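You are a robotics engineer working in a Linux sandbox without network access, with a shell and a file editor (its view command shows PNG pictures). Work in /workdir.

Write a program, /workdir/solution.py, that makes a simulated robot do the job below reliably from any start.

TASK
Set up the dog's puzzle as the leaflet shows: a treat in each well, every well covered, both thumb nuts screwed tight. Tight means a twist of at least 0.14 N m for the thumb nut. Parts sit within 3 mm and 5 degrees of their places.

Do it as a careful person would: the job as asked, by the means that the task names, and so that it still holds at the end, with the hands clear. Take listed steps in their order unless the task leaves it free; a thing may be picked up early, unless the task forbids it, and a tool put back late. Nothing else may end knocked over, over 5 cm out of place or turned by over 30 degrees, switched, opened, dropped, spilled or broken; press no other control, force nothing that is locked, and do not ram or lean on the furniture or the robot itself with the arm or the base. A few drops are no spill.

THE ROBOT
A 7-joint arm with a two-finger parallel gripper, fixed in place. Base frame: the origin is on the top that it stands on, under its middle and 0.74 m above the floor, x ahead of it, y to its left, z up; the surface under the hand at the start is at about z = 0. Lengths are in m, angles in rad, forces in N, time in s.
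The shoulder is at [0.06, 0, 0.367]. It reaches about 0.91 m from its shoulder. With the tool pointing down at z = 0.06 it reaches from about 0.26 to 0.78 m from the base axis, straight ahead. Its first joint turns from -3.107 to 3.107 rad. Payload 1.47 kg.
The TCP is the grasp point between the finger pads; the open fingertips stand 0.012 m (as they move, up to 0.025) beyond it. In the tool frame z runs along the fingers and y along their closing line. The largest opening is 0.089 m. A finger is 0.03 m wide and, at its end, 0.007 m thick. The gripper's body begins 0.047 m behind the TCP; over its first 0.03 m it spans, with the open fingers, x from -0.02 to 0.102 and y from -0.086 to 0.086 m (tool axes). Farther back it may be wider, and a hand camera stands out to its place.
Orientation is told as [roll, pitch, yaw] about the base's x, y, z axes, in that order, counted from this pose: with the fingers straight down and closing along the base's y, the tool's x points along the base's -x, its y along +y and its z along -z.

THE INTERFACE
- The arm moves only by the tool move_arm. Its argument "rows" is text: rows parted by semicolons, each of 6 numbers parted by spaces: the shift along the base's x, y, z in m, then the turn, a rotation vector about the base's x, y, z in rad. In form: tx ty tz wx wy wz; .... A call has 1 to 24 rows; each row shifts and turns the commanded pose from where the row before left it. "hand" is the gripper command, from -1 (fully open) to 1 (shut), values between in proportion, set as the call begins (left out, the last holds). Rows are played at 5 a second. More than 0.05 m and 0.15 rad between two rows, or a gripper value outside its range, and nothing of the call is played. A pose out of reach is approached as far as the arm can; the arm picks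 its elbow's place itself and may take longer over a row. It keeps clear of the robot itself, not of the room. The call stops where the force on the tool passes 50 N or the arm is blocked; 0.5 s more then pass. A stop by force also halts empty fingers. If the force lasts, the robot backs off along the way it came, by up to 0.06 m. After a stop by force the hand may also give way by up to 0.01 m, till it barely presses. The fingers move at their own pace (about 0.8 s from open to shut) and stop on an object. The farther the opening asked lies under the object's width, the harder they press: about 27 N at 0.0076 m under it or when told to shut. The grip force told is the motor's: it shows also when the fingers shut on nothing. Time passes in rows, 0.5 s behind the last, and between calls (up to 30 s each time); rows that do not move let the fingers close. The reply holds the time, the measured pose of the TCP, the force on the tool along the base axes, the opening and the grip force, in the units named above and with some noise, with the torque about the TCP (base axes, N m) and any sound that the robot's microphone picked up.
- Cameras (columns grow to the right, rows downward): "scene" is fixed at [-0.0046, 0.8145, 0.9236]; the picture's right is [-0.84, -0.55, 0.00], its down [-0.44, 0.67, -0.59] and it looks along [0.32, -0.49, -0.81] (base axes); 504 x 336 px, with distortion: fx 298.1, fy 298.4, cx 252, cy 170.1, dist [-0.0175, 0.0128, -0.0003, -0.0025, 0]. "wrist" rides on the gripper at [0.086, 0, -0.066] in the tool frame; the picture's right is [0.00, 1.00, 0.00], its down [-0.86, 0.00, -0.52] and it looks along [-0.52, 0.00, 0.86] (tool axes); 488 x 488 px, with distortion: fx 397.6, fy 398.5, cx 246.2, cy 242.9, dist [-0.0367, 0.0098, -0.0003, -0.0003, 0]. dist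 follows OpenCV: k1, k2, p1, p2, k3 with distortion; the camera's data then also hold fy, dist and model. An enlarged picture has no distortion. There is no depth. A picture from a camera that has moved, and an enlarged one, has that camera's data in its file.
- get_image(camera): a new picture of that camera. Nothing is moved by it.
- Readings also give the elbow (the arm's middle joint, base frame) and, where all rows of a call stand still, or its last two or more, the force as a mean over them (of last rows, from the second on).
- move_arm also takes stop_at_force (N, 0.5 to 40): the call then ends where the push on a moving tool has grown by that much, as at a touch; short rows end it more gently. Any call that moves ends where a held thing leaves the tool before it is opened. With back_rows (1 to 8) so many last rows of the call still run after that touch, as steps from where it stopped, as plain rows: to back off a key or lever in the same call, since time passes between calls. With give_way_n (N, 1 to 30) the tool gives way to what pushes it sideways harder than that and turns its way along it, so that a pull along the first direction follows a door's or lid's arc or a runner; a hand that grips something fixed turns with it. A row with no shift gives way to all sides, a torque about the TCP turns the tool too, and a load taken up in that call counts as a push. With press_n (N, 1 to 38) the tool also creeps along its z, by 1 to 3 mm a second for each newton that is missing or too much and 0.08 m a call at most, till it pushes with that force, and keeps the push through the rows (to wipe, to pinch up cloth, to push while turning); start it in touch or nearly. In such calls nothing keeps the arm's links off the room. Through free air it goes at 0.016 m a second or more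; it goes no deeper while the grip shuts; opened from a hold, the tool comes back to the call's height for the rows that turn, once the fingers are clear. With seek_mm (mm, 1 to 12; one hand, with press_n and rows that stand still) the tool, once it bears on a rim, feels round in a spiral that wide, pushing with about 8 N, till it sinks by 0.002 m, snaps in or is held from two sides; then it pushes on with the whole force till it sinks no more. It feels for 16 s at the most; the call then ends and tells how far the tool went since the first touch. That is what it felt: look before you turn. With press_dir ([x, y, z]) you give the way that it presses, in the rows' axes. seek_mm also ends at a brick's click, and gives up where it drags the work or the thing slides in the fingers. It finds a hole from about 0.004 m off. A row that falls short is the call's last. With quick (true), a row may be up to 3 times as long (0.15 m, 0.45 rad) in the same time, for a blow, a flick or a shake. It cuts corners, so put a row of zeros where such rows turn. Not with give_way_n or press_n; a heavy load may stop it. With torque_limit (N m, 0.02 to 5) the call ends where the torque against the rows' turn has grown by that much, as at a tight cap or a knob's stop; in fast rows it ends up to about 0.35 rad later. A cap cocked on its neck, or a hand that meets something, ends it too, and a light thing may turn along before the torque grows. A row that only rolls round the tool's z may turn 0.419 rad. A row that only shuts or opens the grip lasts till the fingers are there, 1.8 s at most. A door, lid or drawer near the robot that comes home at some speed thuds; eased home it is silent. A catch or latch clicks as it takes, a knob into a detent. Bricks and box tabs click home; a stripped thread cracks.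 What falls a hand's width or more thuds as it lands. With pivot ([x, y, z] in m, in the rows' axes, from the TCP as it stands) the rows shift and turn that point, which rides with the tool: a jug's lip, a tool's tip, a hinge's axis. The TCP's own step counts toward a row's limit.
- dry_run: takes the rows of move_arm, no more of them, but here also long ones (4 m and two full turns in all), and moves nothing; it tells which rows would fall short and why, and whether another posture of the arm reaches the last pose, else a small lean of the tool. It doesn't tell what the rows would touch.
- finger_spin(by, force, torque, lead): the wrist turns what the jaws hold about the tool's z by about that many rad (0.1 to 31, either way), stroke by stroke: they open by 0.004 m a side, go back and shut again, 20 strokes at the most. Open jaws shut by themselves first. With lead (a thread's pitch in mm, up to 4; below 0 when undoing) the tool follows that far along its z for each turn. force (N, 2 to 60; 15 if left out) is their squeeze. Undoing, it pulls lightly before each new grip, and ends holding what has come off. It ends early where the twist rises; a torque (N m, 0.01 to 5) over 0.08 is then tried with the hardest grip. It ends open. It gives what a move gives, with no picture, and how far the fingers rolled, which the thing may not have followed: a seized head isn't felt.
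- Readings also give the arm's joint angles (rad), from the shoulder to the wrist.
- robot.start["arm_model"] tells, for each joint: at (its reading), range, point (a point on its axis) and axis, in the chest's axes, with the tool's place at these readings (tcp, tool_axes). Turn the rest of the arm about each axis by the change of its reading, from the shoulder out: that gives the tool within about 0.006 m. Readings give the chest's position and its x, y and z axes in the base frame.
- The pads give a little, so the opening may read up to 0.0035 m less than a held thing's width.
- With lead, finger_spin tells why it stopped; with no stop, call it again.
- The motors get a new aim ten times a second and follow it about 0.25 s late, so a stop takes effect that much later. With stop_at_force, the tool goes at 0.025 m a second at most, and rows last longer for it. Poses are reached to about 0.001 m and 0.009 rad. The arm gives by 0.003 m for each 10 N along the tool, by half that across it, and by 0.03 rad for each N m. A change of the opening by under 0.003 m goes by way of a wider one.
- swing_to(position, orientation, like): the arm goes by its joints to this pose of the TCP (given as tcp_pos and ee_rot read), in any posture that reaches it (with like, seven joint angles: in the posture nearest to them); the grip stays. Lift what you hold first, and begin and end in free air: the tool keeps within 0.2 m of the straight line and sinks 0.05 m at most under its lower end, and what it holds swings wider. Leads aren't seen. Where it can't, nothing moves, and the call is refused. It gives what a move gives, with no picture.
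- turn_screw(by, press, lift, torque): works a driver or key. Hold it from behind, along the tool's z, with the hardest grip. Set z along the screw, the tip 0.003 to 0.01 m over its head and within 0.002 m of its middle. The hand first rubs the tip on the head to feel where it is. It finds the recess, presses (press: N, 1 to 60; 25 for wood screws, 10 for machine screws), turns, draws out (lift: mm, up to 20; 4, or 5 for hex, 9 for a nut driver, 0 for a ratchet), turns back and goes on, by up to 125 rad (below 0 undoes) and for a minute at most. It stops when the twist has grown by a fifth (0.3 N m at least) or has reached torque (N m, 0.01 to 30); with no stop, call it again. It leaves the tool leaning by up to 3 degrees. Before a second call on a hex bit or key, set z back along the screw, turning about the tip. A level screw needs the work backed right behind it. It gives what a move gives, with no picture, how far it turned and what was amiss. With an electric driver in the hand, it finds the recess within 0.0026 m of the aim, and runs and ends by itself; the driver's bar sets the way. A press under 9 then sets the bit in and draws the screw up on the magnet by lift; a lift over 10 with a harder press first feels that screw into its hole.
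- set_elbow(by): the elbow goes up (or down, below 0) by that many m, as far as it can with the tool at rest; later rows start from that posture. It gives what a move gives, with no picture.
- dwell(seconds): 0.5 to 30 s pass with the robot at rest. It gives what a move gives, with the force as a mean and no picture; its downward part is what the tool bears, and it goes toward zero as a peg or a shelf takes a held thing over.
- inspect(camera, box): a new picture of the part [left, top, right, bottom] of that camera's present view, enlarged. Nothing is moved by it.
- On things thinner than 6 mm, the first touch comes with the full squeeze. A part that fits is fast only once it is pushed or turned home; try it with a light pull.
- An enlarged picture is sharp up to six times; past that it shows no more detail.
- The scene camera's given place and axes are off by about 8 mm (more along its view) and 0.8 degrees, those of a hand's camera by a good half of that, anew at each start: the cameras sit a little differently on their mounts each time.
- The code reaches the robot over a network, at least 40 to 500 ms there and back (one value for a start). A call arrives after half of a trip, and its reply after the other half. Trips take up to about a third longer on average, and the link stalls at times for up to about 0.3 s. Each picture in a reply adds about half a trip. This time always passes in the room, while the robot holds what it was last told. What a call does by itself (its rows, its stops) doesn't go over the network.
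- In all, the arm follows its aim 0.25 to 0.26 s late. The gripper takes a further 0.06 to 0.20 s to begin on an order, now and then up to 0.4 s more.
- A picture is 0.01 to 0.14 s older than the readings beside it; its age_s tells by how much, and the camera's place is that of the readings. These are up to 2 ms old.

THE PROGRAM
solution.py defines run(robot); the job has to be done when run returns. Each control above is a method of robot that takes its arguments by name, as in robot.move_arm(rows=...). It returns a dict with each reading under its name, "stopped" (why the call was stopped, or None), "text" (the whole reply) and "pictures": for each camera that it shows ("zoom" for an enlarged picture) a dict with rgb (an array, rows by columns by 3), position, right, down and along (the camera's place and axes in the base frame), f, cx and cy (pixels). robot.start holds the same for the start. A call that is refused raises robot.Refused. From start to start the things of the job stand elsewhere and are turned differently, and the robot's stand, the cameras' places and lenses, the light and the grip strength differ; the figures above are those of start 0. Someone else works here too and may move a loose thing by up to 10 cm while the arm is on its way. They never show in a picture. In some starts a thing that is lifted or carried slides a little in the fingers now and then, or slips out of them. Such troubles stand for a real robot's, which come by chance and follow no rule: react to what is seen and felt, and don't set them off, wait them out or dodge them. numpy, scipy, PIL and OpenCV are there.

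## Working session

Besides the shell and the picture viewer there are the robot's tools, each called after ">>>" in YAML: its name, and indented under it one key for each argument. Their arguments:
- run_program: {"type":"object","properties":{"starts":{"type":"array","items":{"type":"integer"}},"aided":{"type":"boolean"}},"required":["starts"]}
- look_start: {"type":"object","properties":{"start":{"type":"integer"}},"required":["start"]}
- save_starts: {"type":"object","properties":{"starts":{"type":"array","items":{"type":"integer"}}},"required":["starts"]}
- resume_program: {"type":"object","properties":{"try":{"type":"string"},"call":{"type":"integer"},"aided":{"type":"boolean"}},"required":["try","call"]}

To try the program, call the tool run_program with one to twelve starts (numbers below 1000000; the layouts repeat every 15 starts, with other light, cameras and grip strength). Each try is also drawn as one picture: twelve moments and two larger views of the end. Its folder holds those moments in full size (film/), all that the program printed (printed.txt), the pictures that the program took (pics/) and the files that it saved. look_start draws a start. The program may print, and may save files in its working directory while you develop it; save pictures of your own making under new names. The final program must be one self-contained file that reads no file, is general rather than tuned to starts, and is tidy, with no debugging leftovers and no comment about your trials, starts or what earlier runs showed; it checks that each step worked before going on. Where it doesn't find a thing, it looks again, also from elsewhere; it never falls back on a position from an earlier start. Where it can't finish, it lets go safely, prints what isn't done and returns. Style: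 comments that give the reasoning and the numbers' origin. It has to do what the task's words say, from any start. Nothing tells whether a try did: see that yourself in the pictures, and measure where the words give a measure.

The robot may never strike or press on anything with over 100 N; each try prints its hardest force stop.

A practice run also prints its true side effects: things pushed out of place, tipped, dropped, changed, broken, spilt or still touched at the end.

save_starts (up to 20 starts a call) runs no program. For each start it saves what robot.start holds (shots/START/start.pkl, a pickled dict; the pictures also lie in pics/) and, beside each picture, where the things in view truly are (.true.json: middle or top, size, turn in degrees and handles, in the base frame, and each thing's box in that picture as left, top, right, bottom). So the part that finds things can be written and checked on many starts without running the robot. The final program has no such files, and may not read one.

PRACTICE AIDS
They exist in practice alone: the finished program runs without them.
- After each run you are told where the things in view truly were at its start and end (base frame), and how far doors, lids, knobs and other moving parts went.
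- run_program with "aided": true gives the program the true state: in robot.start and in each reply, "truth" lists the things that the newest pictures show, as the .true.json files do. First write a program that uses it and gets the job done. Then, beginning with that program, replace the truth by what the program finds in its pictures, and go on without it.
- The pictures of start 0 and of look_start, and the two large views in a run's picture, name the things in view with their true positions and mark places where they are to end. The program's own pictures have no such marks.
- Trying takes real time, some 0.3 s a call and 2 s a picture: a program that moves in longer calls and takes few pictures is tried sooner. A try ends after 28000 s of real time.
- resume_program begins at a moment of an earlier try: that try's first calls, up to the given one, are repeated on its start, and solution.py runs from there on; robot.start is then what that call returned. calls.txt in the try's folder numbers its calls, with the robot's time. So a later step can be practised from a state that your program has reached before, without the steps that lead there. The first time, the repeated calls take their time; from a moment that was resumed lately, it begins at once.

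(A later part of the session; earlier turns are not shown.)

```bash
cd /workdir && cat src/4_scene.py
```

```text
# ------------------------------------------------------------------------------------ scene
TABLE_SOLID = cuboid((-2, 2), (-2, 2), (-1, 0))


def aimed(target, distance, swivel, lean):
    """The tool pose in which the camera looks at a point from that far."""
    tool = tool_pose((0, 0, 0), bearing_of(target) + np.pi + swivel, lean)
    tool[:3, 3] = target - tool[:3, :3] @ (CAMERA_PLACE + distance * CAMERA_AXIS)
    return tool


def guided(slot):
    """The pose in its guide that is nearest to where a slot's part is thought to lie."""
    x, y, z = slot.lying[:3, 3]
    if slot.kind is COVER:
        eye = moved(slot.pose, (COVER_ARM, 0, 0))
        return pose(eye, np.arctan2(eye[1] - y, eye[0] - x)) @ pose((-COVER_ARM, 0, 0))
    return {SLIDER: pose((x, CHANNEL_Y, DECK)), BLOCK: slot.pose,
            NUT: pose((*slot.pose[:2, 3], z))}.get(slot.kind, slot.lying)


class Scene:
    """What is known of the table, kept up to date by looking."""

    def __init__(self, robot, arm):
        self.robot, self.arm = robot, arm
        self.camera = Camera(robot.start)
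        self.slots = leaflet_steps()
        self.leaflet = self.board = None
        self.leaflet_margin = 0.016  # the survey places it no better than this
        self.loose = []     # the parts that lie on the table
        self.held = None    # the part in the hand, posed in the tool's frame
        self.taken = None   # that pose as it was when the fingers closed
        self.overview = []  # the views of the last survey

    def picture(self):
        reply = self.robot.get_image(camera="wrist")
        return View(reply["pictures"]["wrist"], self.camera, self.arm.tool, self.arm.gap)

    def fixtures(self):
        """The robot's stand, the leaflet and the wall."""
        obstacles = Obstacles()
        obstacles.add(STAND_SOLIDS, np.eye(4), 0.004)
        if self.leaflet is None:  # it may be on any side, as near as leaves the hand room before it
            for bearing in np.arange(12) * np.pi / 6:
                obstacles.add(WALL_SOLIDS, pose(around_shoulder(bearing, 0.32, 0), bearing - np.pi / 2), 0.0)
        else:
            obstacles.add([np.vstack(LEAFLET_TILES)], self.leaflet @ LEAFLET_SHEET, self.leaflet_margin)
            obstacles.add([LEAFLET_FOOT, *WALL_SOLIDS], self.leaflet, 0.004)
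        return obstacles

    def obstacles(self, skip=None):
        obstacles = self.fixtures()
        obstacles.add([TABLE_SOLID], np.eye(4), -0.004)
        if self.board is not None:
            obstacles.add(BOARD_SOLIDS, self.board, -0.002)
        for slot in self.slots:
            if slot.lying is not None and slot is not skip:
                obstacles.add(slot.kind.solids, self.board @ slot.lying, 0.0)
        for thing in self.loose:
            if thing is not skip:
                obstacles.add(thing.kind.solids, thing.pose, 0.003)
        return obstacles

    def hand(self, gap=None):
        return hand_points(self.arm.gap if gap is None else gap, self.held)

    def foreground(self, view):
        """The pixels of the hand, its load, the stand and the leaflet with its drawn parts."""
        mask = view.fingers() | view.paint(STAND_SOLIDS[:1], grow=3)
        if self.leaflet is not None:
            mask |= view.paint(LEAFLET_TILES, self.leaflet @ LEAFLET_SHEET, 6)
        if self.held:
            mask |= view.paint(self.held.kind.solids, view.tool @ self.held.pose, 8)
        return mask

    def off_table(self, view):
        """The pixels in which nothing can be seen lying on the table."""
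        mask = self.foreground(view)
        if self.board is not None:
            mask |= view.paint(BOARD_SOLIDS, self.board, 4) | self.on_board(view, self.board)
        return mask

    def on_board(self, view, board, skip=None):
        """The pixels of the parts that have been fitted; the treats lie below the rims."""
        mask = np.zeros(view.shape, bool)
        for slot in self.slots:
            if slot.lying is not None and slot is not skip and slot.kind is not TREAT:
                mask |= view.paint(slot.kind.solids, board @ slot.lying, 3)
        return mask

    def look_at(self, target, distance=0.26, swivel=None, lean=0.35):
        """A view of a point, as nearly from that side and at that lean as there is room for."""
        obstacles, fixtures, hand = self.obstacles(), self.fixtures(), self.hand()
        wanted = np.clip(self.arm.polar[3], -1.5, 1.5) if swivel is None else swivel
        choices = itertools.product(wanted + np.arange(-2, 2.1, 0.5), lean + np.arange(-0.6, 0.61, 0.2))
        for turn, tilt in sorted(choices, key=lambda c: abs(c[0] - wanted) + 3 * abs(c[1] - lean)):
            tool = aimed(target, distance, turn, tilt)
            sight_line = np.linspace(moved(tool, CAMERA_PLACE), target, 14)[:-2]
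            if (abs(swivel_of(tool)) < MOST_SWIVEL and within_reach(tool)
                    and obstacles.clearance(tool, hand) > 0.02 and fixtures.distance(sight_line) > 0.012
                    and self.arm.travel(tool, obstacles, hand)):
                return self.picture()
        raise Setback("there is no place to look from")

    def survey(self, again=0):
        """Looks over the table from high up; each repeat does so from other places."""
        arm = self.arm
        if self.leaflet is None:
            arm.get_ready()
        # From 0.46 m up five views overlap and show the half circle that the arm reaches.
        radius, z, lean = ((0.40, 0.46, 0.58), (0.36, 0.42, 0.25), (0.42, 0.42, 0.8))[again % 3]
        views = []
        # From left to right: the other way round, an elbow that is out to the left does not follow.
        for bearing in np.linspace(1.5, -1.5, 5) if again == 0 else np.linspace(1.8, -1.8, 8):
            if arm.travel(from_polar([bearing, radius, z, 0, lean, 0]), self.obstacles(), self.hand()):
                views.append(self.picture())
        if not views:
            raise Setback("there is no place to look from")
        self.overview = views
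        if self.leaflet is None:
            self.camera.balance(views)
            leaflet, score = find_leaflet(views)
            note("leaflet", leaflet, score)
            if score < 0.9:  # a strip of table before nothing at all scores 0.5
                raise Setback("the leaflet was not found")
            self.leaflet = leaflet

    def board_sight(self, view, board):
        return Sight(view, self.foreground(view) | self.on_board(view, board))

    def find_board(self, views):
        """Finds the board anew, as the largest patch of wood in these views."""
        found = [(board_patch(view, self.foreground(view)), view) for view in views]
        found = [(patch, view) for patch, view in found if patch is not None]
        if not found:
            raise Setback("the board was not found")
        patch, view = max(found, key=lambda pair: pair[0].sum())
        for _ in range(3):
            view = self.look_at(view.on_level(centroid(patch), DECK)[0], 0.44, 0.0, STRAIGHT_DOWN)
            patch = board_patch(view, self.foreground(view))
            if patch is None:
                break
            fits = [fit_pose([self.board_sight(view, guess)], guess, [0.02, 0.02, 0.006, 0.01, 0.01, 0.1],
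                             (0.012, 0.008, 0.005, 0.003, 0.002))
                    for guess in board_guesses(view, patch)]
            board, fit = min(fits, key=lambda pair: pair[1].misfit)
            note("board", board, [f[1] for f in fits])
            if fit.share > 0.6:
                self.board = pose((*board[:2, 3], 0), yaw_of(board))
                return view
        raise Setback("the board was not found")

    def calibrate(self, first):
        """Finds how the camera sits on the hand, from views of the board from several sides."""
        middle = moved(self.board, (0, 0, DECK))
        views = [first] + [self.look_at(middle, distance, swivel, lean) for distance, swivel, lean in (
            (0.30, -1.8, 0.3), (0.20, -0.9, 0.0), (0.26, 0.0, 0.3), (0.20, 0.9, 0.1), (0.26, 1.8, 0.5))]
        sights = [self.board_sight(view, self.board) for view in views]
        # The mount is told to be off by about 5 mm, more along its view, and half a degree. The table is level.
        spread = np.r_[0.005, 0.005, 0.012, [0.01] * 3, flat(0.01, 0.03, 0.001)]
        # Seen from opposite sides such errors add up, so the search begins wide and narrows slowly.
        reaches = (0.03, 0.03, 0.02, 0.02, 0.012, 0.012, 0.008, 0.005, 0.003, 0.0015, 0.001)
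        mount, board, results = self.camera.mount, self.board, []
        for _ in range(3):
            level = pose((*board[:2, 3], 0), yaw_of(board))
            fit = refine(sights, lambda values, view: inverse(view.tool @ mount @ twist(values[:6]))
                         @ shifted(level, values[6:]), spread, reaches)
            note("calibration", fit)
            mount, board = mount @ twist(fit.values[:6]), shifted(level, fit.values[6:])
            results.append((fit.share, mount, board))
            if fit.share > 0.92:
                break
        share, mount, board = max(results, key=lambda result: result[0])
        if share < 0.83:  # at least five of the six views have to agree
            raise Setback("the views of the board do not agree")
        self.camera.mount, self.board = mount, board

    def measure_leaflet(self):
        """Refines the leaflet's pose by its outline, so that parts close to it can be taken."""
        sights = [LeafletSight(view, view.fingers()) for view in self.overview]
        leaflet, fit = fit_pose(sights, self.leaflet, flat(0.015, 0.08), (0.035, 0.02, 0.012, 0.006, 0.003))
        note("leaflet fit", leaflet, fit)
        if fit.share > 0.45:
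            self.leaflet, self.leaflet_margin = leaflet, 0.006

    def explore(self):
        """Finds the leaflet, the board, the camera's true place and the parts."""
        for again in range(6):
            try:
                self.survey(again)
                self.calibrate(self.find_board(self.overview))
                self.measure_leaflet()
                for view in self.overview:
                    self.notice(view)
                return
            except (*SETBACKS, self.robot.Refused) as setback:
                note("setback", str(setback))
                print(f"Setback: {setback}.")
                reason = setback
        raise Stuck(reason)

    def track_board(self, view):
        """Refines the board's pose in a view; tells whether it is still about where it was."""
        sights = [self.board_sight(view, self.board)]
        # The model and the camera's place are good to 0.6 mm, which from close by is some pixels.
        tolerance = max(1.3, 0.0006 * view.focal[0] / (view.pose[2, 3] - DECK))
        reaches = (0.003, 0.0015, 0.001)
        board, fit = fit_pose(sights, self.board, flat(0.003, 0.015), reaches, tolerance)
        if fit.share < 0.92:  # it stands loose, and a few newtons shove it
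            shoved = min((fit_pose(sights, pose(shift) @ self.board, flat(0.005, 0.04), reaches, tolerance)
                          for shift in np.vstack([disc(0.004, 0, corners=6), disc(0.008, 0, corners=12)])),
                         key=lambda pair: pair[1].misfit)
            if shoved[1].share > fit.share + 0.08:
                board, fit = shoved
        note("track", board, fit)
        if fit.share < 0.7:
            return False
        self.board = board
        return True

    def follow_board(self, distance=0.44):
        """A view of the board from above; the board is found anew if it has been moved."""
        view = self.look_at(moved(self.board, (0, 0, DECK)), distance, 0.0, STRAIGHT_DOWN)
        if not self.track_board(view):
            view = self.find_board([view])
            self.track_board(view)
        return view

    def notice(self, view):
        """Brings the list of loose parts up to date with a view; gives those that it shows."""
        hidden = self.off_table(view)
        shown = []
        for thing in spot_parts(view, hidden):
            known = [old for old in self.loose
                     if old.kind is thing.kind and apart(old.pose, thing.pose) < 0.025]
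            if not known:
                self.loose.append(thing)
            elif thing.match > min(known[0].match, 0.6):
                known[0].pose, known[0].match = thing.pose, thing.match
            shown.append(known[0] if known else thing)
        # Glare can hide a part's colour, so it is only dropped where something else shows instead.
        known = np.any([view.table] + [view.paint(thing.kind.solids, thing.pose, 2) for thing in shown], axis=0)
        for thing in list(self.loose):
            place = view.paint(thing.kind.solids, thing.pose) & ~hidden
            if thing not in shown and place.sum() > 100 and known[place].mean() > 0.75:
                self.loose.remove(thing)
        return shown

    def missing(self, kind):
        """How many more parts of a kind are needed than are known."""
        return (sum(slot.kind is kind and slot.lying is None for slot in self.slots)
                - sum(thing.kind is kind and thing.match > 0 for thing in self.loose))

    def search(self, kind):
        """Looks over the whole table for missing parts of a kind."""
        for again in range(1, 4):
            if self.missing(kind) > 0:
                self.survey(again)
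                for view in self.overview:
                    self.notice(view)
                for view in self.overview:
                    for patch in self.strays(view, kind)[0][:max(0, self.missing(kind))]:
                        self.loose.append(Thing(kind, pose(crossing([view], [patch])), fallen=True))

    def strays(self, view, kind):
        """The patches of a kind's colour that are no known part's, and the pixels that may hide more."""
        own = view.coloured(kind.hue, kind.saturation) & ~view.coloured(WOOD_HUE, 0)
        hidden = self.foreground(view)
        known = [(thing.kind, thing.pose) for thing in self.loose if thing.match > 0]
        known += [(slot.kind, self.board @ slot.lying) for slot in self.slots if slot.lying is not None
                  and not (slot.kind is TREAT and kind is not TREAT)]
        for other, frame in known:
            alike = other.hue[0] < kind.hue[1] - 5 and kind.hue[0] < other.hue[1] - 5
            hidden |= view.paint(other.solids, frame, 4) & (alike | ~grown(own, 3))
        own &= view.table_top() & ~hidden
        found = []
        for patch in patches(own, 25):
            size = view.paint(kind.solids, pose(crossing([view], [patch]))).sum()
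            if 0.2 * size < patch.sum() < 2 * size and (kind is not COVER or shade_fits(view, patch, kind)):
                found.append(patch)
        return found, hidden

    def blockers(self, skip=None):
        """What may stand between the camera and a part on the board."""
        blockers = Obstacles()
        blockers.add(RAIL_SOLIDS, self.board, 0.0003)
        for slot in self.slots:
            if slot.lying is not None and slot is not skip:
                blockers.add(slot.kind.solids, self.board @ slot.lying, 0.0003)
        return blockers

    def examine_fallen(self, thing):
        """Finds how a fallen part lies, from three sides; gives the last view."""
        kind, place = thing.kind, thing.pose[:3, 3]
        thing.match = 0.0
        sights, masks = [], []
        for distance, swivel, lean in ((0.38, None, 0.5), (0.22, -1.6, 0.1), (0.22, 0, 0.1), (0.22, 1.6, 0.1)):
            view = self.look_at(place, distance, swivel, lean)
            found, hidden = self.strays(view, kind)
            offsets = [np.linalg.norm((crossing([view], [patch]) - place)[:2]) for patch in found]
            if found and (not sights or min(offsets) < 0.04):
                masks.append(found[np.argmin(offsets)])
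                sights.append(PartSight(view, hidden, kind, self.blockers()))
                place = crossing([sight.view for sight in sights], masks)
        if len(sights) > 1:
            thing.pose, thing.match = tumbled_pose(sights, masks, self.obstacles(thing))
        note("fallen", kind.name, thing.pose, float(thing.match), len(sights))
        if thing.match < 0.4:
            self.loose.remove(thing)
            raise Setback(f"the {kind.name} was not found where it fell")
        return view

    def fell_into_well(self, thing):
        """Whether a fallen part is a treat below the rim of an empty well, which it then fills."""
        lying = inverse(self.board) @ thing.pose
        for slot in self.slots:
            if (thing.kind is slot.kind is TREAT and slot.lying is None and apart(lying, slot.pose) < WELL_RADIUS
                    and moved(lying, TREAT.corners)[:, 2].max() < DECK + 0.0005):
                slot.lying, slot.done = lying, True
                self.loose.remove(thing)
                return True
        return False

    def measure(self, thing, views, last=False):
        """Refines the pose of a part on the table; tells whether it fits these views."""
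        kind = thing.kind
        sights = [PartSight(view, self.off_table(view), kind) for view in views]
        spread = flat(0.01, 0.3 if kind.symmetry else FIXED)
        # What has no table showing round it lies on the tray.
        view = views[0]
        rim = view.paint(kind.solids, thing.pose, 9) & ~view.paint(kind.solids, thing.pose, 4)
        rim &= ~self.off_table(view)
        thing.pose[2, 3] = TRAY_FLOOR if view.table[rim].sum() < 0.3 * rim.sum() else 0.0
        note("rim", float(view.table[rim].mean()))
        # A slider is only 2 mm longer than wide, too little for the rough pose to tell.
        guesses = [thing.pose @ pose(yaw=turn) for turn in (0, np.pi / 2)[:1 + (kind is SLIDER)]]
        fits = [fit_pose(sights, guess, spread, (0.004, 0.002, 0.001, 0.001)) for guess in guesses]
        found, fit = min(fits, key=lambda pair: pair[1].misfit)
        note("measure", kind.name, found, [f[1] for f in fits])
        if fit.share < 0.5 or (last and fit_pose(sights[-1:], found, [FIXED] * 6, [0.001])[1].share < 0.4):
            return False
        thing.pose = found
        return True

    def examine(self, thing):
        """A close view of a loose part, or of one of its kind near its place, and that part."""
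        side = (None, 1.2, -1.2)[thing.tries % 3]
        thing.tries += 1
        if thing.fallen:
            return thing, self.examine_fallen(thing)
        for _ in range(3):
            place = moved(thing.pose, (0, 0, 0.01))
            view = self.look_at(place, swivel=side)
            shown = [other for other in self.notice(view) if other.kind is thing.kind]
            if thing in self.loose and thing.match > 0:  # glare may hide its colour
                shown.append(thing)
            nearest = min(shown, key=lambda other: apart(other.pose, pose(place)), default=None)
            if nearest is None:
                break
            thing = nearest
            if apart(thing.pose, pose(place)) < 0.04:
                fits = self.measure(thing, [view])
                if fits and (thing.kind is not NUT or hole_votes([view], thing.pose) >= 0):
                    return thing, view
                thing.fallen = fits or thing.tries > 1
                break
        thing.match *= thing.fallen
        raise Setback(f"the {thing.kind.name} was not found as it had been")

    def measure_held(self, view):
        """Refines the held part's pose in the hand; tells whether it shows there."""
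        held = self.held
        sights = [PartSight(view, view.fingers(4), held.kind)]
        to_camera = inverse(self.camera.mount)
        turn = 0.1 if held.kind.symmetry else FIXED
        # One view hardly tells a shift across the fingers from one along them. But a part is
        # taken to within a millimetre; after that it slides along them or swings between them.
        slid = [0.0007, 0.0005, 0.004, 0.005, 0.02, turn / 2]
        swung = [0.004, 0.002, 0.006, 0.15, 0.15, 1.5 * turn]
        pads = pose((0, 0, tip_reach(view.gap) - 0.007))
        guesses = [(self.taken, slid, 0.0), (raised(self.taken, 0.007), slid, 0.1)]
        guesses += [(pads @ pose(lean=swing) @ inverse(pads) @ self.taken, swung, 0.2)
                    for swing in (0, 0.25, -0.25, 0.5, -0.5)]
        best = 0.45
        for guess, spread, handicap in guesses:
            if 0.95 - handicap > best:
                fit = refine(sights, lambda values, _: to_camera @ shifted(guess, values),
                             spread, (0.008, 0.005, 0.0025, 0.001, 0.0006)[spread is slid:])
                if fit.share - handicap > best:
                    best, held.pose = fit.share - handicap, shifted(guess, fit.values)
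                    note("held", held.kind.name, held.pose, fit, self.taken)
        return best > 0.45

    def measure_fitted(self, slot, view):
        """Refines where a slot's part lies on the board; tells whether it shows there."""
        kind, hidden = slot.kind, self.foreground(view)
        if kind is TREAT:
            hidden |= ~view.paint([disc(WELL_RADIUS - 0.001, DECK, *slot.pose[:2, 3])], self.board)
        # What guides a part leaves it about a millimetre of play; a cover swings about its eye.
        spread = {TREAT: flat(0.01, 0.2), SLIDER: [0.01, *flat(0.0006, 0.015)[1:]], BLOCK: flat(0.0006, 0.015),
                  COVER: flat(0.0005, 0.2), NUT: flat(0.0005, FIXED, 0.005)}[kind]
        pivot = pose((COVER_ARM * (kind is COVER), 0, 0))
        guess = guided(slot) @ pivot

        def lying(values):
            return shifted(guess, values) @ inverse(pivot)

        to_camera = inverse(view.pose) @ self.board
        fit = refine([PartSight(view, hidden, kind, self.blockers(slot))],
                     lambda values, _: to_camera @ lying(values),
                     spread, (0.006, 0.003, 0.001, 0.001)[kind is BLOCK:])
        place = view.paint(kind.solids, self.board @ lying(fit.values)) & ~hidden
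        own = view.coloured(kind.hue, kind.saturation)[place]
        note("fitted", slot.name, inverse(slot.pose) @ lying(fit.values), fit, own.sum() / max(1, len(own)))
        if fit.share < 0.5 or own.sum() < 0.15 * len(own):
            return False
        slot.lying = lying(fit.values)
        return True
```

```bash
cd /workdir && cat src/3_motion.py
```

```text
# ----------------------------------------------------------------------------------- motion
# The last joint is in the middle of its range when the camera is on the hand's far side, and at
# its end 3.05 rad from there. This "swivel" is kept within less, as the elbow shifts it a little.
MOST_SWIVEL = 2.7
# Upper arm and forearm add up to 0.649 m; some bend is kept.
MOST_STRETCH = 0.643
# Once the forearm has rolled by a quarter turn the wrist turns over, which takes 0.1 m off the reach.
MOST_ROLL = 1.5
# Nearer to the shoulder the upright arm folds till four of its axes are parallel, and wobbles as the hand rolls.
FOLDED = 0.28
# At this height of the TCP a carried part passes 0.02 m over the knobs on the board.
TRAVEL = 0.12


def to_polar(tool):
    """A tool pose as bearing, radius, height, swivel, lean and roll."""
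    roll, lean, yaw = Rotation.from_matrix((tool @ DOWN)[:3, :3]).as_euler("xyz")
    place = tool[:3, 3]
    bearing = bearing_of(place)
    return np.array([bearing, radius_of(place), place[2], wrap(yaw - bearing - np.pi), lean, roll])


def from_polar(polar):
    bearing, radius, z, swivel, lean, roll = polar
    return tool_pose(around_shoulder(bearing, radius, z), bearing + np.pi + swivel, lean, roll)


def swivel_of(tool):
    return to_polar(tool)[3]


def wrist_of(tool):
    """The wrist lies 0.247 m behind the TCP and 0.076 m to the side, towards the shoulder."""
    behind = backed(tool, 0.247)[:3, 3]
    inward = SHOULDER - behind
    inward -= tool[:3, 2] * (inward @ tool[:3, 2])
    return behind + 0.076 * inward / np.linalg.norm(inward)


def within_reach(tool):
    return np.linalg.norm(wrist_of(tool) - SHOULDER) < MOST_STRETCH


def folded(tool):
    return radius_of(tool[:3, 3]) < FOLDED


def box_points(solids, spacing):
    """Points over the faces of the solids' bounding boxes."""
    points = []
    for solid in solids:
        low, high = solid.min(axis=0), solid.max(axis=0)
        grid = cuboid(*[np.linspace(a, b, int(np.ceil((b - a) / spacing)) + 1) for a, b in zip(low, high)])
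        points.append(grid[np.any(np.isclose(grid, low) | np.isclose(grid, high), axis=1)])
    return np.vstack(points)


def hand_points(gap, load=None):
    """The hand's surface in the tool's frame, with that of a thing that it holds."""
    points = [box_points(finger_solids(gap), 0.012), box_points(HAND_SOLIDS, 0.022)]
    if load:
        points += [moved(load.pose, solid) for solid in load.kind.solids]
    return np.vstack(points)


class Obstacles:
    """Boxes to keep clear of, each with a margin of its own."""

    def __init__(self):
        self.boxes = []

    def add(self, solids, frame, margin):
        for solid in solids:
            low, high = solid.min(axis=0), solid.max(axis=0)
            self.boxes.append((inverse(frame @ pose((low + high) / 2)), (high - low) / 2, margin))

    def distance(self, points, radii=0.0):
        """The least room between balls at these points and the boxes, up to 0.05 m."""
        middle = points.mean(axis=0)
        extent = np.linalg.norm(points - middle, axis=1).max() + np.max(radii)
        least = 0.05
        for to_box, half, margin in self.boxes:
            if np.linalg.norm(np.maximum(np.abs(moved(to_box, middle)) - half, 0)) < extent + 0.07:
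                beyond = np.abs(moved(to_box, points)) - half
                gaps = np.linalg.norm(np.maximum(beyond, 0), axis=1) + np.minimum(beyond.max(axis=1), 0)
                least = min(least, (gaps - radii).min() - margin)
        return least

    def hide(self, eye, points):
        """Which of the points lie in or behind a box, as seen from the eye."""
        hidden = np.zeros(len(points), bool)
        for to_box, half, margin in self.boxes:
            start = moved(to_box, eye)
            ways = moved(to_box, points) - start + 1e-12
            shares = np.array([(side * (half + margin) - start) / ways for side in (-1, 1)])
            hidden |= shares.min(axis=0).max(axis=1) < np.minimum(shares.max(axis=0).min(axis=1), 1)
        return hidden

    def clearance(self, tool, hand):
        """The room left round the hand, the wrist and the forearm's lower end."""
        wrist = wrist_of(tool)
        forearm = SHOULDER + (0, 0, 0.1) - wrist  # the elbow is above the shoulder
        balls = [backed(tool, back)[:3, 3] for back in (0.16, 0.20, 0.24, 0.27)]
        balls += [wrist, wrist + 0.25 * forearm * (radius_of(wrist) > 0.3)]
        return min(self.distance(moved(tool, hand)), self.distance(np.array(balls), 0.052))


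def eased(start, end, length, turn):
    """Steps from start to end that begin and end gently and keep within a row's limits."""
    count = int(np.ceil(1.5 * max(length / 0.045, turn / 0.135))) + 1
    shares = np.arange(1, count + 1) / count
    return [start + (end - start) * share for share in shares ** 2 * (3 - 2 * shares)]


def polar_path(corners):
    """Tool poses along legs that are straight in polar terms, so that they go round the robot."""
    path = []
    for start, end in zip(corners, corners[1:]):
        change = np.abs(end - start)
        length = np.linalg.norm([change[0] * max(start[1], end[1]), change[1], change[2]])
        turn = np.linalg.norm([end[0] + end[3] - start[0] - start[3], change[4], change[5]])
        if length > 1e-4 or turn > 1e-3:
            path += [from_polar(polar) for polar in eased(start, end, length, turn)]
    return path


def straight_path(start, end, step):
    """Tool poses on the straight line, at most step apart."""
    shift, turn = end[:3, 3] - start[:3, 3], turn_between(start, end)
    count = int(max(1, np.ceil(np.linalg.norm(shift) / step), np.ceil(np.linalg.norm(turn) / 0.1)))
    return [shifted(start, np.r_[shift, turn] * (index + 1) / count) for index in range(count)]


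def as_rows(start, path):
    rows = [np.r_[end[:3, 3] - begin[:3, 3], turn_between(begin, end)]
            for begin, end in zip([start] + path, path)]
    return "; ".join(" ".join(f"{number:.6f}" for number in row) for row in rows)


def hand_command(gap):
    return float(np.clip(1 - 2 * gap / FULL_GAP, -1, 1))


class Linkage:
    """The arm's joints, from the model that the robot tells."""

    def __init__(self, start):
        model = start["arm_model"]
        chest = pose(start["chest position"])
        chest[:3, :3] = np.transpose(start["chest axes"])
        self.rest = np.array(model["at"])
        self.points = moved(chest, model["point"])
        self.axes = np.array(model["axis"]) @ chest[:3, :3].T
        self.tool = reading_pose(start)

    def at(self, angles):
        """The tool's pose at these angles, and how each joint then shifts and turns it."""
        frame, points, axes = np.eye(4), [], []
        turns = Rotation.from_rotvec(self.axes * (angles - self.rest)[:, None]).as_matrix()
        for point, axis, turn in zip(self.points, self.axes, turns):
            points.append(moved(frame, point))
            axes.append(frame[:3, :3] @ axis)
            frame = frame @ np.r_[np.c_[turn, point - turn @ point], [[0, 0, 0, 1]]]
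        tool = frame @ self.tool
        return tool, np.c_[np.cross(axes, tool[:3, 3] - points), axes].T

    def along(self, angles, path):
        """The angles along a path: the robot always moves its joints by the least that it can."""
        angles = np.array(angles)
        for goal in path:
            for tool in straight_path(self.at(angles)[0], goal, 0.012):
                reached, slopes = self.at(angles)
                error = np.r_[tool[:3, 3] - reached[:3, 3], turn_between(reached, tool)]
                angles = angles + slopes.T @ np.linalg.solve(slopes @ slopes.T + 1e-4 * np.eye(6), error)
            yield angles


class Arm:
    """Moves the arm to absolute poses.

    Rows count from the commanded pose, which the robot does not tell. The joints go in steps
    of 0.1 degrees, so the measured pose scatters round it by half a millimetre. It is therefore
    followed here by adding up the rows, and drawn to the running mean of the readings.
    """

    def __init__(self, robot):
        self.robot = robot
        self.linkage = Linkage(robot.start)
        self.upright = None  # the reply after the elbow was last raised
        self.aside = False   # whether it has been lowered since
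        self.choosy = True   # whether ways on which the wrist would turn over are refused
        self.missed = []     # the goals that it has lately been stopped short of
        self.take(robot.start)

    def take(self, reply):
        """Starts afresh from a reading, after a call that chose its own way."""
        self.reply = reply
        self.aim = self.tool
        self.readings = 1
        return reply

    @property
    def tool(self):
        return reading_pose(self.reply)

    @property
    def gap(self):
        return self.reply["finger_gap"]

    @property
    def turned_over(self):
        return abs(self.reply["joint angles"][4]) > MOST_ROLL

    @property
    def polar(self):
        """The commanded pose; near the last joint's ends its reading tells the swivel's side."""
        polar = to_polar(self.aim)
        if abs(polar[3]) > 2.0 and polar[3] * self.reply["joint angles"][6] > 0:
            polar[3] -= 2 * np.pi * np.sign(polar[3])
        return polar

    def follow(self, path, **options):
        """Plays a path; gives the reason if it was cut short."""
        for first in range(0, len(path), 24):
            part = path[first:first + 24]
            self.reply = self.robot.move_arm(rows=as_rows(self.aim, part), **options)
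            options.pop("hand", None)
            stopped = self.reply["stopped"]
            error = np.r_[self.tool[:3, 3] - part[-1][:3, 3], turn_between(part[-1], self.tool)]
            slack = 0.004 + 0.01 * np.ptp([tool[:3, 3] for tool in path], axis=0).sum()  # long moves settle late
            if stopped and "as far along as the tool got" in stopped:
                self.aim = nearest_on([self.aim] + part, self.tool[:3, 3])
            elif stopped or np.linalg.norm(error[:3]) > slack or np.linalg.norm(error[3:]) > 0.03:
                self.take(self.reply)
                stopped = stopped or "the arm fell short"
            else:
                self.readings = min(self.readings + 1, 6)
                self.aim = shifted(part[-1], error / self.readings)
            if stopped:
                return stopped
        return None

    def line(self, goal, step=0.02, **options):
        return self.follow(straight_path(self.aim, goal, step), **options)

    def touch(self, goal, force=3.0, step=0.001):
        """Creeps towards the goal; tells whether something was met on the way."""
        stopped = self.line(goal, step, stop_at_force=force)
        if stopped and "as much as was asked" not in stopped:
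            raise Setback(stopped)
        return bool(stopped)

    def rub(self, path):
        """Follows a path while the tool keeps up a light push along the fingers."""
        self.follow(path, press_n=3)
        self.take(self.reply)

    def drag(self, way):
        """Draws along what the fingertips rest on; the push builds up in the first rows."""
        self.rub([pose(share * way) @ self.aim for share in np.linspace(-0.25, 1, 16).clip(0)])

    def grip(self, gap):
        """Sets the fingers' opening; at zero they take hold with their full force."""
        self.reply = self.robot.move_arm(rows="0 0 0 0 0 0", hand=hand_command(gap))

    def reaches(self, path):
        """Asks the robot, which knows its own body and its joints' ends."""
        picked = np.unique(np.linspace(0, len(path) - 1, 24).round().astype(int))
        reply = self.robot.dry_run(rows=as_rows(self.aim, [path[index] for index in picked]))
        return "fall short" not in reply["text"]

    def turns_over(self, path):
        """Whether the wrist would turn over on a path."""
        postures = self.linkage.along(self.reply["joint angles"], path)
        return not self.turned_over and any(abs(angles[4]) > MOST_ROLL for angles in postures)

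    def raise_elbow(self):
        """Turning the hand makes the elbow wander sideways; this brings it back to the top."""
        angles = self.reply["joint angles"]
        if self.reply is not self.upright and max(abs(angles[2]), abs(angles[4])) > 0.6:
            self.reply = self.upright = self.robot.set_elbow(by=0.3)
            note("elbow", np.array(angles) / 1000, np.array(self.reply["joint angles"]) / 1000, self.tool[:3, 3] - self.aim[:3, 3], self.reply["stopped"])

    def lower_elbow(self):
        """Swings the elbow out to the side, 0.15 m under its top, where the last joint rolls the hand alone."""
        self.reply = self.robot.set_elbow(by=min(-0.01, 0.5 - self.reply["elbow"][2]))
        self.aside = True
        note("lowered elbow", np.array(self.reply["joint angles"]) / 1000, self.tool[:3, 3] - self.aim[:3, 3])

    def back_off(self, goal):
        """Goes straight to a pose; if the folded arm is in its own way, it lowers its elbow for that."""
        if self.line(goal, 0.012) and folded(self.aim):
            self.lower_elbow()
            self.line(goal, 0.012)

    def swing(self, bearing, radius, z, swivel):
        """Goes by the joints to a pose with the hand straight down, in the plain upright posture."""
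        with contextlib.suppress(self.robot.Refused):  # it may find a way the next time
            self.take(self.robot.swing_to(position=around_shoulder(bearing, radius, z).tolist(),
                                          orientation=[0, 0, wrap(bearing + np.pi + swivel)],
                                          like=[bearing, 0, 0, 1.7, 0, 1.4, 0]))

    def get_ready(self):
        """Turns the camera outward and the elbow up, by a way that is clear wherever the wall is."""
        start = self.polar
        # Here the hand is over the leaflet, the wrist under the shelves and the elbow over the shoulder.
        radius, z, bearing = 0.39, 0.28, max(0, start[0])
        self.follow(polar_path([start, np.r_[start[0], radius, z, start[3:]], np.r_[bearing, radius, z, 0, 0, 0]]))
        self.raise_elbow()
        # An upper arm that is rolled round leaves the first joint half its way; here it unrolls on the spot.
        if abs(self.reply["joint angles"][2]) > MOST_ROLL:
            self.swing(bearing, radius, z, 0)
        self.follow(polar_path([self.polar, np.r_[bearing, radius, z + 0.03, 0, 0.3, 0]]))
        note("ready", np.array(self.reply["joint angles"]) / 1000, self.tool[:3, 3], self.reply["stopped"])

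    def unwind(self, obstacles, hand):
        """Gives the arm an upright posture again, high over the table and far from the wall."""
        def roomy(tool):  # a swing may sink by 0.05 m and stray by 0.2 m, with the wrist level with the shelves
            return tool[2, 3] > 0.38 and obstacles.distance(raised(tool, 0.247)[None, :3, 3], 0.28) > 0

        now, _, _, swivel, lean, _ = self.polar
        bearings = sorted(np.linspace(-1.5, 1.5, 13), key=lambda bearing: abs(bearing - now))
        for bearing, turn, tilt, radius in itertools.product(bearings, (0, 1, -1), (0, lean), (0.38, 0.52)):
            high = from_polar([bearing, radius, 0.44, np.clip(swivel + turn, -3, 3), tilt, 0])
            path = roomy(high) and next(self.routes(high, obstacles, hand), None)
            if path and self.reaches(path):
                self.follow(path)
                break
        if roomy(self.tool):
            self.swing(bearing_of(self.tool[:3, 3]), 0.38, 0.44, np.clip(swivel, -1, 1))
        note("unwound", np.array(self.reply["joint angles"]) / 1000, self.tool[:3, 3], self.reply["stopped"])

    def routes(self, goal, obstacles, hand):
        """The clear ways to a pose, the lowest and most direct first."""
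        start, end = self.polar, to_polar(goal)
        # A way may be as tight as its ends are, but no tighter.
        least = min(0.004, obstacles.clearance(self.aim, hand), obstacles.clearance(goal, hand)) - 0.001
        # Only a short way may stay low: something may have been put in it unseen.
        ways = [[start, end]] if apart(self.aim, goal) < 0.03 else []
        for height, radius in itertools.product((TRAVEL, 0.15, 0.19, 0.25, 0.36), (None, 0.6, 0.4)):
            ups = [start.copy(), end.copy()]
            for corner in ups:
                corner[2] = max(corner[2], height)
            if radius is None:
                ways.append([start, *ups, end])
                continue
            # Turn where there is room: drawn in from the leaflet, or out from the stand.
            for corner in ups:
                corner[1] = np.clip(corner[1], 0.33, radius)
            ways.append([start, *ups, end])
            ways.append([start, np.r_[start[:2], ups[0][2], start[3:]], *ups,
                         np.r_[end[:2], ups[1][2], end[3:]], end])
        for corners in ways:
            path = polar_path(corners) or [goal]
            if all(within_reach(tool) and obstacles.clearance(tool, hand) >= least for tool in path):
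                yield path

    def go(self, goal, obstacles, hand, then=(), gap=None):
        """Goes to a pose if the poses to follow can be reached from it; tells whether it did."""
        if sum(apart(goal, missed) < 0.03 and np.linalg.norm(turn_between(goal, missed)) < 0.3
               for missed in self.missed) > 1:  # once may be chance
            return False
        for path in itertools.islice(self.routes(goal, obstacles, hand), 4):
            whole = path + list(then)
            if (self.aside or not self.choosy or not self.turns_over(whole)) and self.reaches(whole):
                # Two rows at rest let the arm settle before a picture is taken.
                options = {} if gap is None else {"hand": hand_command(gap)}
                stopped = self.follow(path + [goal] * 2, **options)
                if stopped:
                    self.missed.append(goal)
                    raise Setback(stopped)
                return True
        return False

    def travel(self, goal, obstacles, hand, then=(), gap=None, rolling=False):
        """As go, but in a good posture: upright, or with the elbow aside if the hand is to roll near the stand."""
        def unfolded(tool):  # the elbow changes sides only where the arm has room for it
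            return from_polar([bearing_of(tool[:3, 3]), FOLDED + 0.1, TRAVEL + 0.02, 0, 0, 0])

        if self.aside:
            self.go(unfolded(self.aim), obstacles, hand)
            self.aside = False
        self.raise_elbow()
        if abs(self.reply["joint angles"][4]) > MOST_ROLL - 0.3 and self.reply["grasp_force"] < 5:
            self.unwind(obstacles, hand)  # but nothing is carried that high
        if rolling and folded(goal) and self.go(unfolded(goal), obstacles, hand):
            self.lower_elbow()
        return self.go(goal, obstacles, hand, then, gap)


def nearest_on(path, place):
    """The pose on a path that is nearest to a place."""
    fine = [tool for start, end in zip(path, path[1:]) for tool in straight_path(start, end, 0.0001)]
    return min([path[0]] + fine, key=lambda tool: np.linalg.norm(tool[:3, 3] - place))
```

>>> run_program:
  starts: [343,344,345,346,347,348,349,350,351,352,353,357]

```text
start 343: the program ran to its end; ended at 976 s after 443 calls; force stops 0; side effects: none; picture: runs/052_start343/film.png
truly, at the start (base frame, m): puzzle board middle [0.35, 0.25, 0.025], turned 0.0 degrees; bone treat middle [0.398, 0.079, 0.008], turned 42.0 degrees; bone treat middle [0.27, 0.04, 0.008], turned 172.0 degrees; bone treat middle [0.052, 0.308, 0.012], turned 43.0 degrees; bone treat middle [0.323, 0.375, 0.008], turned -141.0 degrees; bone treat middle [0.156, 0.391, 0.008], turned -131.0 degrees; puzzle slider middle [0.539, 0.074, 0.014], turned 148.0 degrees; swing cover middle [0.706, 0.206, 0.015], turned -46.0 degrees; puzzle slider middle [0.556, 0.221, 0.014], turned 21.0 degrees; swing cover middle [0.789, 0.381, 0.015], turned 23.0 degrees; bone block middle [0.591, 0.35, 0.016], turned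 48.0 degrees; thumb nut middle [0.235, 0.387, 0.008], turned -44.0 degrees; thumb nut middle [0.034, 0.467, 0.008], turned 43.0 degrees; dog puzzle leaflet middle [0.299, 0.55, 0.133], turned 4.0 degrees; treat tray middle [0.076, 0.281, 0.005], turned -13.0 degrees
truly, at the end (base frame, m): puzzle board middle [0.35, 0.249, 0.025], turned 0.0 degrees; puzzle slider middle [0.417, 0.207, 0.046], turned -180.0 degrees; swing cover middle [0.285, 0.291, 0.047], turned 0.0 degrees; puzzle slider middle [0.284, 0.206, 0.046], turned -1.0 degrees; swing cover middle [0.414, 0.292, 0.047], turned 180.0 degrees; bone block middle [0.351, 0.206, 0.048], turned 0.0 degrees; thumb nut middle [0.245, 0.291, 0.049], turned 58.0 degrees; thumb nut middle [0.455, 0.291, 0.049], turned -21.0 degrees; treat tray middle [0.076, 0.28, 0.005], turned -13.0 degrees; dog puzzle leaflet middle [0.299, 0.55, 0.133], turned 4.0 degrees
The puzzle is set up.

start 344: the program ran to its end; ended at 1081 s after 470 calls; force stops 0; side effects: none; picture: runs/052_start344/film.png
truly, at the start (base frame, m): puzzle board middle [0.297, -0.307, 0.025], turned -90.0 degrees; bone treat middle [0.448, -0.279, 0.008], turned 137.0 degrees; bone treat middle [0.276, -0.015, 0.012], turned -72.0 degrees; bone treat middle [0.457, -0.118, 0.008], turned -56.0 degrees; bone treat middle [0.372, -0.086, 0.012], turned -154.0 degrees; bone treat middle [0.35, 0.081, 0.008], turned -36.0 degrees; puzzle slider middle [0.298, -0.689, 0.014], turned -149.0 degrees; swing cover middle [0.079, -0.586, 0.015], turned 18.0 degrees; puzzle slider middle [0.228, -0.529, 0.014], turned 6.0 degrees; swing cover middle [0.466, -0.563, 0.015], turned 46.0 degrees; bone block middle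 [0.446, -0.404, 0.016], turned 11.0 degrees; thumb nut middle [0.281, 0.129, 0.008], turned -93.0 degrees; thumb nut middle [0.468, 0.108, 0.008], turned 168.0 degrees; dog puzzle leaflet middle [0.615, -0.224, 0.133], turned -92.0 degrees; treat tray middle [0.287, -0.062, 0.005], turned -83.0 degrees
truly, at the end (base frame, m): puzzle board middle [0.295, -0.307, 0.025], turned -90.0 degrees; puzzle slider middle [0.253, -0.375, 0.046], turned -89.0 degrees; swing cover middle [0.337, -0.372, 0.047], turned 91.0 degrees; puzzle slider middle [0.252, -0.24, 0.046], turned 90.0 degrees; swing cover middle [0.336, -0.242, 0.047], turned -90.0 degrees; bone block middle [0.252, -0.307, 0.048], turned -90.0 degrees; thumb nut middle [0.338, -0.412, 0.049], turned -108.0 degrees; thumb nut middle [0.336, -0.202, 0.049], turned -149.0 degrees; treat tray middle [0.288, -0.063, 0.005], turned -83.0 degrees; dog puzzle leaflet middle [0.615, -0.224, 0.133], turned -92.0 degrees
The puzzle is set up.

start 345: the program ran to its end; ended at 1120 s after 538 calls; force stops 0; side effects: none; picture: runs/052_start345/film.png
truly, at the start (base frame, m): puzzle board middle [0.3, 0.297, 0.025], turned -89.0 degrees; bone treat middle [0.223, 0.683, 0.008], turned 106.0 degrees; bone treat middle [0.155, 0.23, 0.008], turned 106.0 degrees; bone treat middle [0.222, 0.552, 0.012], turned 90.0 degrees; bone treat middle [0.157, 0.383, 0.008], turned -61.0 degrees; bone treat middle [0.144, 0.493, 0.008], turned 103.0 degrees; puzzle slider middle [0.449, -0.118, 0.014], turned 28.0 degrees; swing cover middle [0.179, -0.131, 0.015], turned 22.0 degrees; puzzle slider middle [0.212, 0.048, 0.014], turned 122.0 degrees; swing cover middle [0.411, 0.042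, 0.015], turned 57.0 degrees; bone block middle [0.463, 0.222, 0.016], turned -95.0 degrees; thumb nut middle [0.418, 0.679, 0.008], turned -134.0 degrees; thumb nut middle [0.476, 0.461, 0.008], turned -92.0 degrees; treat tray middle [0.313, 0.533, 0.005], turned -90.0 degrees
truly, at the end (base frame, m): puzzle board middle [0.3, 0.297, 0.025], turned -89.0 degrees; puzzle slider middle [0.258, 0.228, 0.046], turned 91.0 degrees; swing cover middle [0.342, 0.233, 0.047], turned 92.0 degrees; puzzle slider middle [0.256, 0.364, 0.046], turned 91.0 degrees; swing cover middle [0.341, 0.362, 0.047], turned -89.0 degrees; bone block middle [0.257, 0.297, 0.048], turned -89.0 degrees; thumb nut middle [0.344, 0.193, 0.049], turned -80.0 degrees; thumb nut middle [0.34, 0.403, 0.049], turned -17.0 degrees; treat tray middle [0.313, 0.533, 0.005], turned -90.0 degrees; dog puzzle leaflet middle [0.621, 0.376, 0.133], turned -90.0 degrees
Setback: the arm fell short.
Setback: the thumb nut has been moved.
The puzzle is set up.

start 346: the program ran to its end; ended at 1112 s after 506 calls; force stops 0; side effects: none; picture: runs/052_start346/film.png
truly, at the start (base frame, m): puzzle board middle [0.333, -0.163, 0.025], turned 141.0 degrees; bone treat middle [0.38, 0.111, 0.008], turned 154.0 degrees; bone treat middle [0.239, 0.201, 0.012], turned 124.0 degrees; bone treat middle [0.185, 0.284, 0.008], turned 175.0 degrees; bone treat middle [0.537, 0.022, 0.008], turned 175.0 degrees; bone treat middle [0.474, -0.019, 0.008], turned 96.0 degrees; puzzle slider middle [0.645, -0.361, 0.014], turned -60.0 degrees; swing cover middle [0.598, -0.504, 0.015], turned -161.0 degrees; puzzle slider middle [0.547, -0.261, 0.014], turned 32.0 degrees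; swing cover middle [0.639, -0.186, 0.015], turned 148.0 degrees; bone block middle [0.774, -0.293, 0.016], turned 70.0 degrees; thumb nut middle [0.465, 0.068, 0.008], turned -168.0 degrees; thumb nut middle [0.352, 0.249, 0.008], turned 124.0 degrees
truly, at the end (base frame, m): puzzle board middle [0.333, -0.163, 0.025], turned 141.0 degrees; puzzle slider middle [0.308, -0.088, 0.046], turned -39.0 degrees; swing cover middle [0.256, -0.155, 0.047], turned -39.0 degrees; puzzle slider middle [0.413, -0.172, 0.046], turned -39.0 degrees; swing cover middle [0.356, -0.237, 0.047], turned 141.0 degrees; bone block middle [0.361, -0.13, 0.048], turned 141.0 degrees; thumb nut middle [0.225, -0.13, 0.049], turned -119.0 degrees; thumb nut middle [0.388, -0.262, 0.049], turned 143.0 degrees; treat tray middle [0.222, 0.12, 0.005], turned -43.0 degrees
Setback: stopped in row 20: the held thing left the tool; the commanded pose is now the measured one.
Setback: the swing cover has been moved.
The puzzle is set up.

start 347: the simulator could not run this start; take another

start 348: the program ran to its end; ended at 1083 s after 473 calls; force stops 0; side effects: none; picture: runs/052_start348/film.png
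truly, at the start (base frame, m): puzzle board middle [0.443, -0.147, 0.025], turned -46.0 degrees; bone treat middle [0.381, 0.237, 0.008], turned 162.0 degrees; bone treat middle [0.228, 0.047, 0.012], turned -50.0 degrees; bone treat middle [0.197, -0.139, 0.008], turned 139.0 degrees; bone treat middle [0.334, 0.055, 0.012], turned 23.0 degrees; bone treat middle [0.279, -0.191, 0.008], turned -173.0 degrees; puzzle slider middle [0.32, -0.313, 0.014], turned 86.0 degrees; swing cover middle [0.577, -0.409, 0.015], turned -115.0 degrees; puzzle slider middle [0.726, -0.17, 0.014], turned 17.0 degrees; swing cover middle [0.707, -0.298, 0.015], turned 155.0 degrees; bone block middle [0.492, 0.018, 0.016], turned -65.0 degrees; thumb nut middle [0.444, 0.114, 0.008], turned 124.0 degrees; thumb nut middle [0.193, 0.212, 0.008], turned -171.0 degrees; dog puzzle leaflet middle [0.618, 0.123, 0.133], turned -45.0 degrees; treat tray middle [0.251, 0.039, 0.005], turned -45.0 degrees
truly, at the end (base frame, m): puzzle board middle [0.442, -0.148, 0.025], turned -46.0 degrees; puzzle slider middle [0.365, -0.13, 0.046], turned 134.0 degrees; swing cover middle [0.518, -0.165, 0.047], turned 133.0 degrees; puzzle slider middle [0.459, -0.226, 0.046], turned -46.0 degrees; swing cover middle [0.428, -0.073, 0.047], turned -47.0 degrees; bone block middle [0.411, -0.178, 0.048], turned -46.0 degrees; thumb nut middle [0.4, -0.043, 0.049], turned 160.0 degrees; thumb nut middle [0.545, -0.195, 0.049], turned -156.0 degrees; treat tray middle [0.251, 0.039, 0.005], turned -45.0 degrees; dog puzzle leaflet middle [0.618, 0.123, 0.133], turned -45.0 degrees
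The puzzle is set up.

start 349: the simulator could not run this start; take another

start 350: the simulator could not run this start; take another

start 351: the program ran to its end; ended at 1099 s after 480 calls; force stops 0; side effects: none; picture: runs/052_start351/film.png
truly, at the start (base frame, m): puzzle board middle [0.539, -0.247, 0.025], turned -54.0 degrees; bone treat middle [0.364, 0.078, 0.012], turned -178.0 degrees; bone treat middle [0.493, 0.15, 0.008], turned 156.0 degrees; bone treat middle [0.214, 0.21, 0.008], turned 151.0 degrees; bone treat middle [0.418, 0.34, 0.008], turned 130.0 degrees; bone treat middle [0.443, 0.201, 0.008], turned -2.0 degrees; puzzle slider middle [0.751, -0.332, 0.014], turned 30.0 degrees; swing cover middle [0.647, -0.489, 0.015], turned -17.0 degrees; puzzle slider middle [0.516, 0.059, 0.014], turned 93.0 degrees; swing cover middle [0.63, -0.009, 0.015], turned -66.0 degrees; bone block middle [0.443, -0.003, 0.016], turned 38.0 degrees; thumb nut middle [0.2, -0.118, 0.008], turned 1.0 degrees; thumb nut middle [0.294, -0.168, 0.008], turned 62.0 degrees
truly, at the end (base frame, m): puzzle board middle [0.539, -0.247, 0.025], turned -54.0 degrees; puzzle slider middle [0.464, -0.218, 0.046], turned -54.0 degrees; swing cover middle [0.61, -0.275, 0.047], turned 127.0 degrees; puzzle slider middle [0.545, -0.327, 0.046], turned 126.0 degrees; swing cover middle [0.534, -0.17, 0.047], turned -54.0 degrees; bone block middle [0.504, -0.273, 0.048], turned -54.0 degrees; thumb nut middle [0.634, -0.307, 0.049], turned 84.0 degrees; thumb nut middle [0.51, -0.138, 0.049], turned 177.0 degrees; treat tray middle [0.336, 0.1, 0.005], turned -47.0 degrees
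The puzzle is set up.

start 352: the program ran to its end; ended at 1038 s after 438 calls; force stops 0; side effects: none; picture: runs/052_start352/film.png
truly, at the start (base frame, m): puzzle board middle [0.453, -0.117, 0.025], turned -45.0 degrees; bone treat middle [0.207, 0.28, 0.008], turned 136.0 degrees; bone treat middle [0.265, 0.074, 0.012], turned -62.0 degrees; bone treat middle [0.501, 0.021, 0.008], turned 94.0 degrees; bone treat middle [0.311, -0.026, 0.008], turned 50.0 degrees; bone treat middle [0.587, -0.023, 0.008], turned -141.0 degrees; puzzle slider middle [0.32, -0.203, 0.014], turned -150.0 degrees; swing cover middle [0.571, -0.452, 0.015], turned -101.0 degrees; puzzle slider middle [0.382, -0.362, 0.014], turned 91.0 degrees; swing cover middle [0.708, -0.296, 0.015], turned -145.0 degrees; bone block middle [0.672, -0.106, 0.016], turned 0.0 degrees; thumb nut middle [0.171, 0.12, 0.008], turned -58.0 degrees; thumb nut middle [0.381, 0.237, 0.008], turned -66.0 degrees; dog puzzle leaflet middle [0.66, 0.155, 0.133], turned -46.0 degrees; treat tray middle [0.286, 0.074, 0.005], turned -45.0 degrees
truly, at the end (base frame, m): puzzle board middle [0.452, -0.117, 0.025], turned -45.0 degrees; puzzle slider middle [0.469, -0.196, 0.046], turned -46.0 degrees; swing cover middle [0.528, -0.134, 0.047], turned 134.0 degrees; puzzle slider middle [0.374, -0.099, 0.046], turned 134.0 degrees; swing cover middle [0.437, -0.042, 0.047], turned -46.0 degrees; bone block middle [0.422, -0.147, 0.048], turned -45.0 degrees; thumb nut middle [0.556, -0.162, 0.049], turned -15.0 degrees; thumb nut middle [0.408, -0.013, 0.049], turned -33.0 degrees; treat tray middle [0.286, 0.074, 0.005], turned -45.0 degrees; dog puzzle leaflet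 middle [0.66, 0.155, 0.133], turned -46.0 degrees
The puzzle is set up.

start 353: the program ran to its end; ended at 1048 s after 482 calls; force stops 0; side effects: none; picture: runs/052_start353/film.png
truly, at the start (base frame, m): puzzle board middle [0.325, -0.278, 0.025], turned -91.0 degrees; bone treat middle [0.304, -0.065, 0.012], turned -159.0 degrees; bone treat middle [0.103, -0.228, 0.008], turned 119.0 degrees; bone treat middle [0.466, 0.096, 0.008], turned -117.0 degrees; bone treat middle [0.385, 0.001, 0.012], turned -78.0 degrees; bone treat middle [0.452, -0.168, 0.008], turned -78.0 degrees; puzzle slider middle [0.473, -0.327, 0.014], turned 63.0 degrees; swing cover middle [0.063, -0.491, 0.015], turned -2.0 degrees; puzzle slider middle [0.231, -0.592, 0.014], turned 176.0 degrees; swing cover middle [0.426, -0.639, 0.015], turned -18.0 degrees; bone block middle [0.574, -0.532, 0.016], turned 5.0 degrees; thumb nut middle [0.459, -0.005, 0.008], turned 162.0 degrees; thumb nut middle [0.288, 0.088, 0.008], turned -5.0 degrees; dog puzzle leaflet middle [0.624, -0.25, 0.133], turned -90.0 degrees; treat tray middle [0.305, -0.05, 0.005], turned -90.0 degrees
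truly, at the end (base frame, m): puzzle board middle [0.324, -0.279, 0.025], turned -91.0 degrees; puzzle slider middle [0.28, -0.345, 0.046], turned 89.0 degrees; swing cover middle [0.367, -0.214, 0.047], turned -90.0 degrees; puzzle slider middle [0.282, -0.21, 0.046], turned -91.0 degrees; swing cover middle [0.365, -0.344, 0.047], turned 90.0 degrees; bone block middle [0.281, -0.278, 0.048], turned -91.0 degrees; thumb nut middle [0.367, -0.174, 0.049], turned -148.0 degrees; thumb nut middle [0.365, -0.384, 0.049], turned 10.0 degrees; treat tray middle [0.305, -0.05, 0.005], turned -90.0 degrees; dog puzzle leaflet middle [0.624, -0.25, 0.133], turned -90.0 degrees
The puzzle is set up.

start 357: the program ran to its end; ended at 1161 s after 510 calls; force stops 0; side effects: none; picture: runs/052_start357/film.png
truly, at the start (base frame, m): puzzle board middle [0.443, -0.145, 0.025], turned 41.0 degrees; bone treat middle [0.294, 0.033, 0.012], turned 116.0 degrees; bone treat middle [0.368, 0.084, 0.008], turned 170.0 degrees; bone treat middle [0.176, -0.159, 0.008], turned 180.0 degrees; bone treat middle [0.291, -0.303, 0.008], turned 143.0 degrees; bone treat middle [0.179, 0.119, 0.008], turned -46.0 degrees; puzzle slider middle [0.496, -0.389, 0.014], turned 51.0 degrees; swing cover middle [0.572, -0.53, 0.015], turned -87.0 degrees; puzzle slider middle [0.605, -0.352, 0.014], turned 15.0 degrees; swing cover middle [0.755, -0.322, 0.015], turned 15.0 degrees; bone block middle [0.641, -0.189, 0.016], turned -165.0 degrees; thumb nut middle [0.419, 0.032, 0.008], turned -15.0 degrees; thumb nut middle [0.362, 0.162, 0.008], turned -52.0 degrees; dog puzzle leaflet middle [0.617, 0.056, 0.133], turned -45.0 degrees; treat tray middle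 [0.251, -0.032, 0.005], turned -45.0 degrees
truly, at the end (base frame, m): puzzle board middle [0.442, -0.145, 0.025], turned 41.0 degrees; puzzle slider middle [0.419, -0.222, 0.046], turned 41.0 degrees; swing cover middle [0.365, -0.157, 0.047], turned 42.0 degrees; puzzle slider middle [0.522, -0.132, 0.046], turned 42.0 degrees; swing cover middle [0.463, -0.071, 0.047], turned -138.0 degrees; bone block middle [0.471, -0.177, 0.048], turned -139.0 degrees; thumb nut middle [0.336, -0.183, 0.049], turned 33.0 degrees; thumb nut middle [0.493, -0.044, 0.049], turned 55.0 degrees; treat tray middle [0.251, -0.032, 0.005], turned -45.0 degrees; dog puzzle leaflet middle [0.617, 0.056, 0.133], turned -45.0 degrees
Setback: stopped in row 11: the held thing left the tool; the commanded pose is now the measured one.
The puzzle is set up.
```

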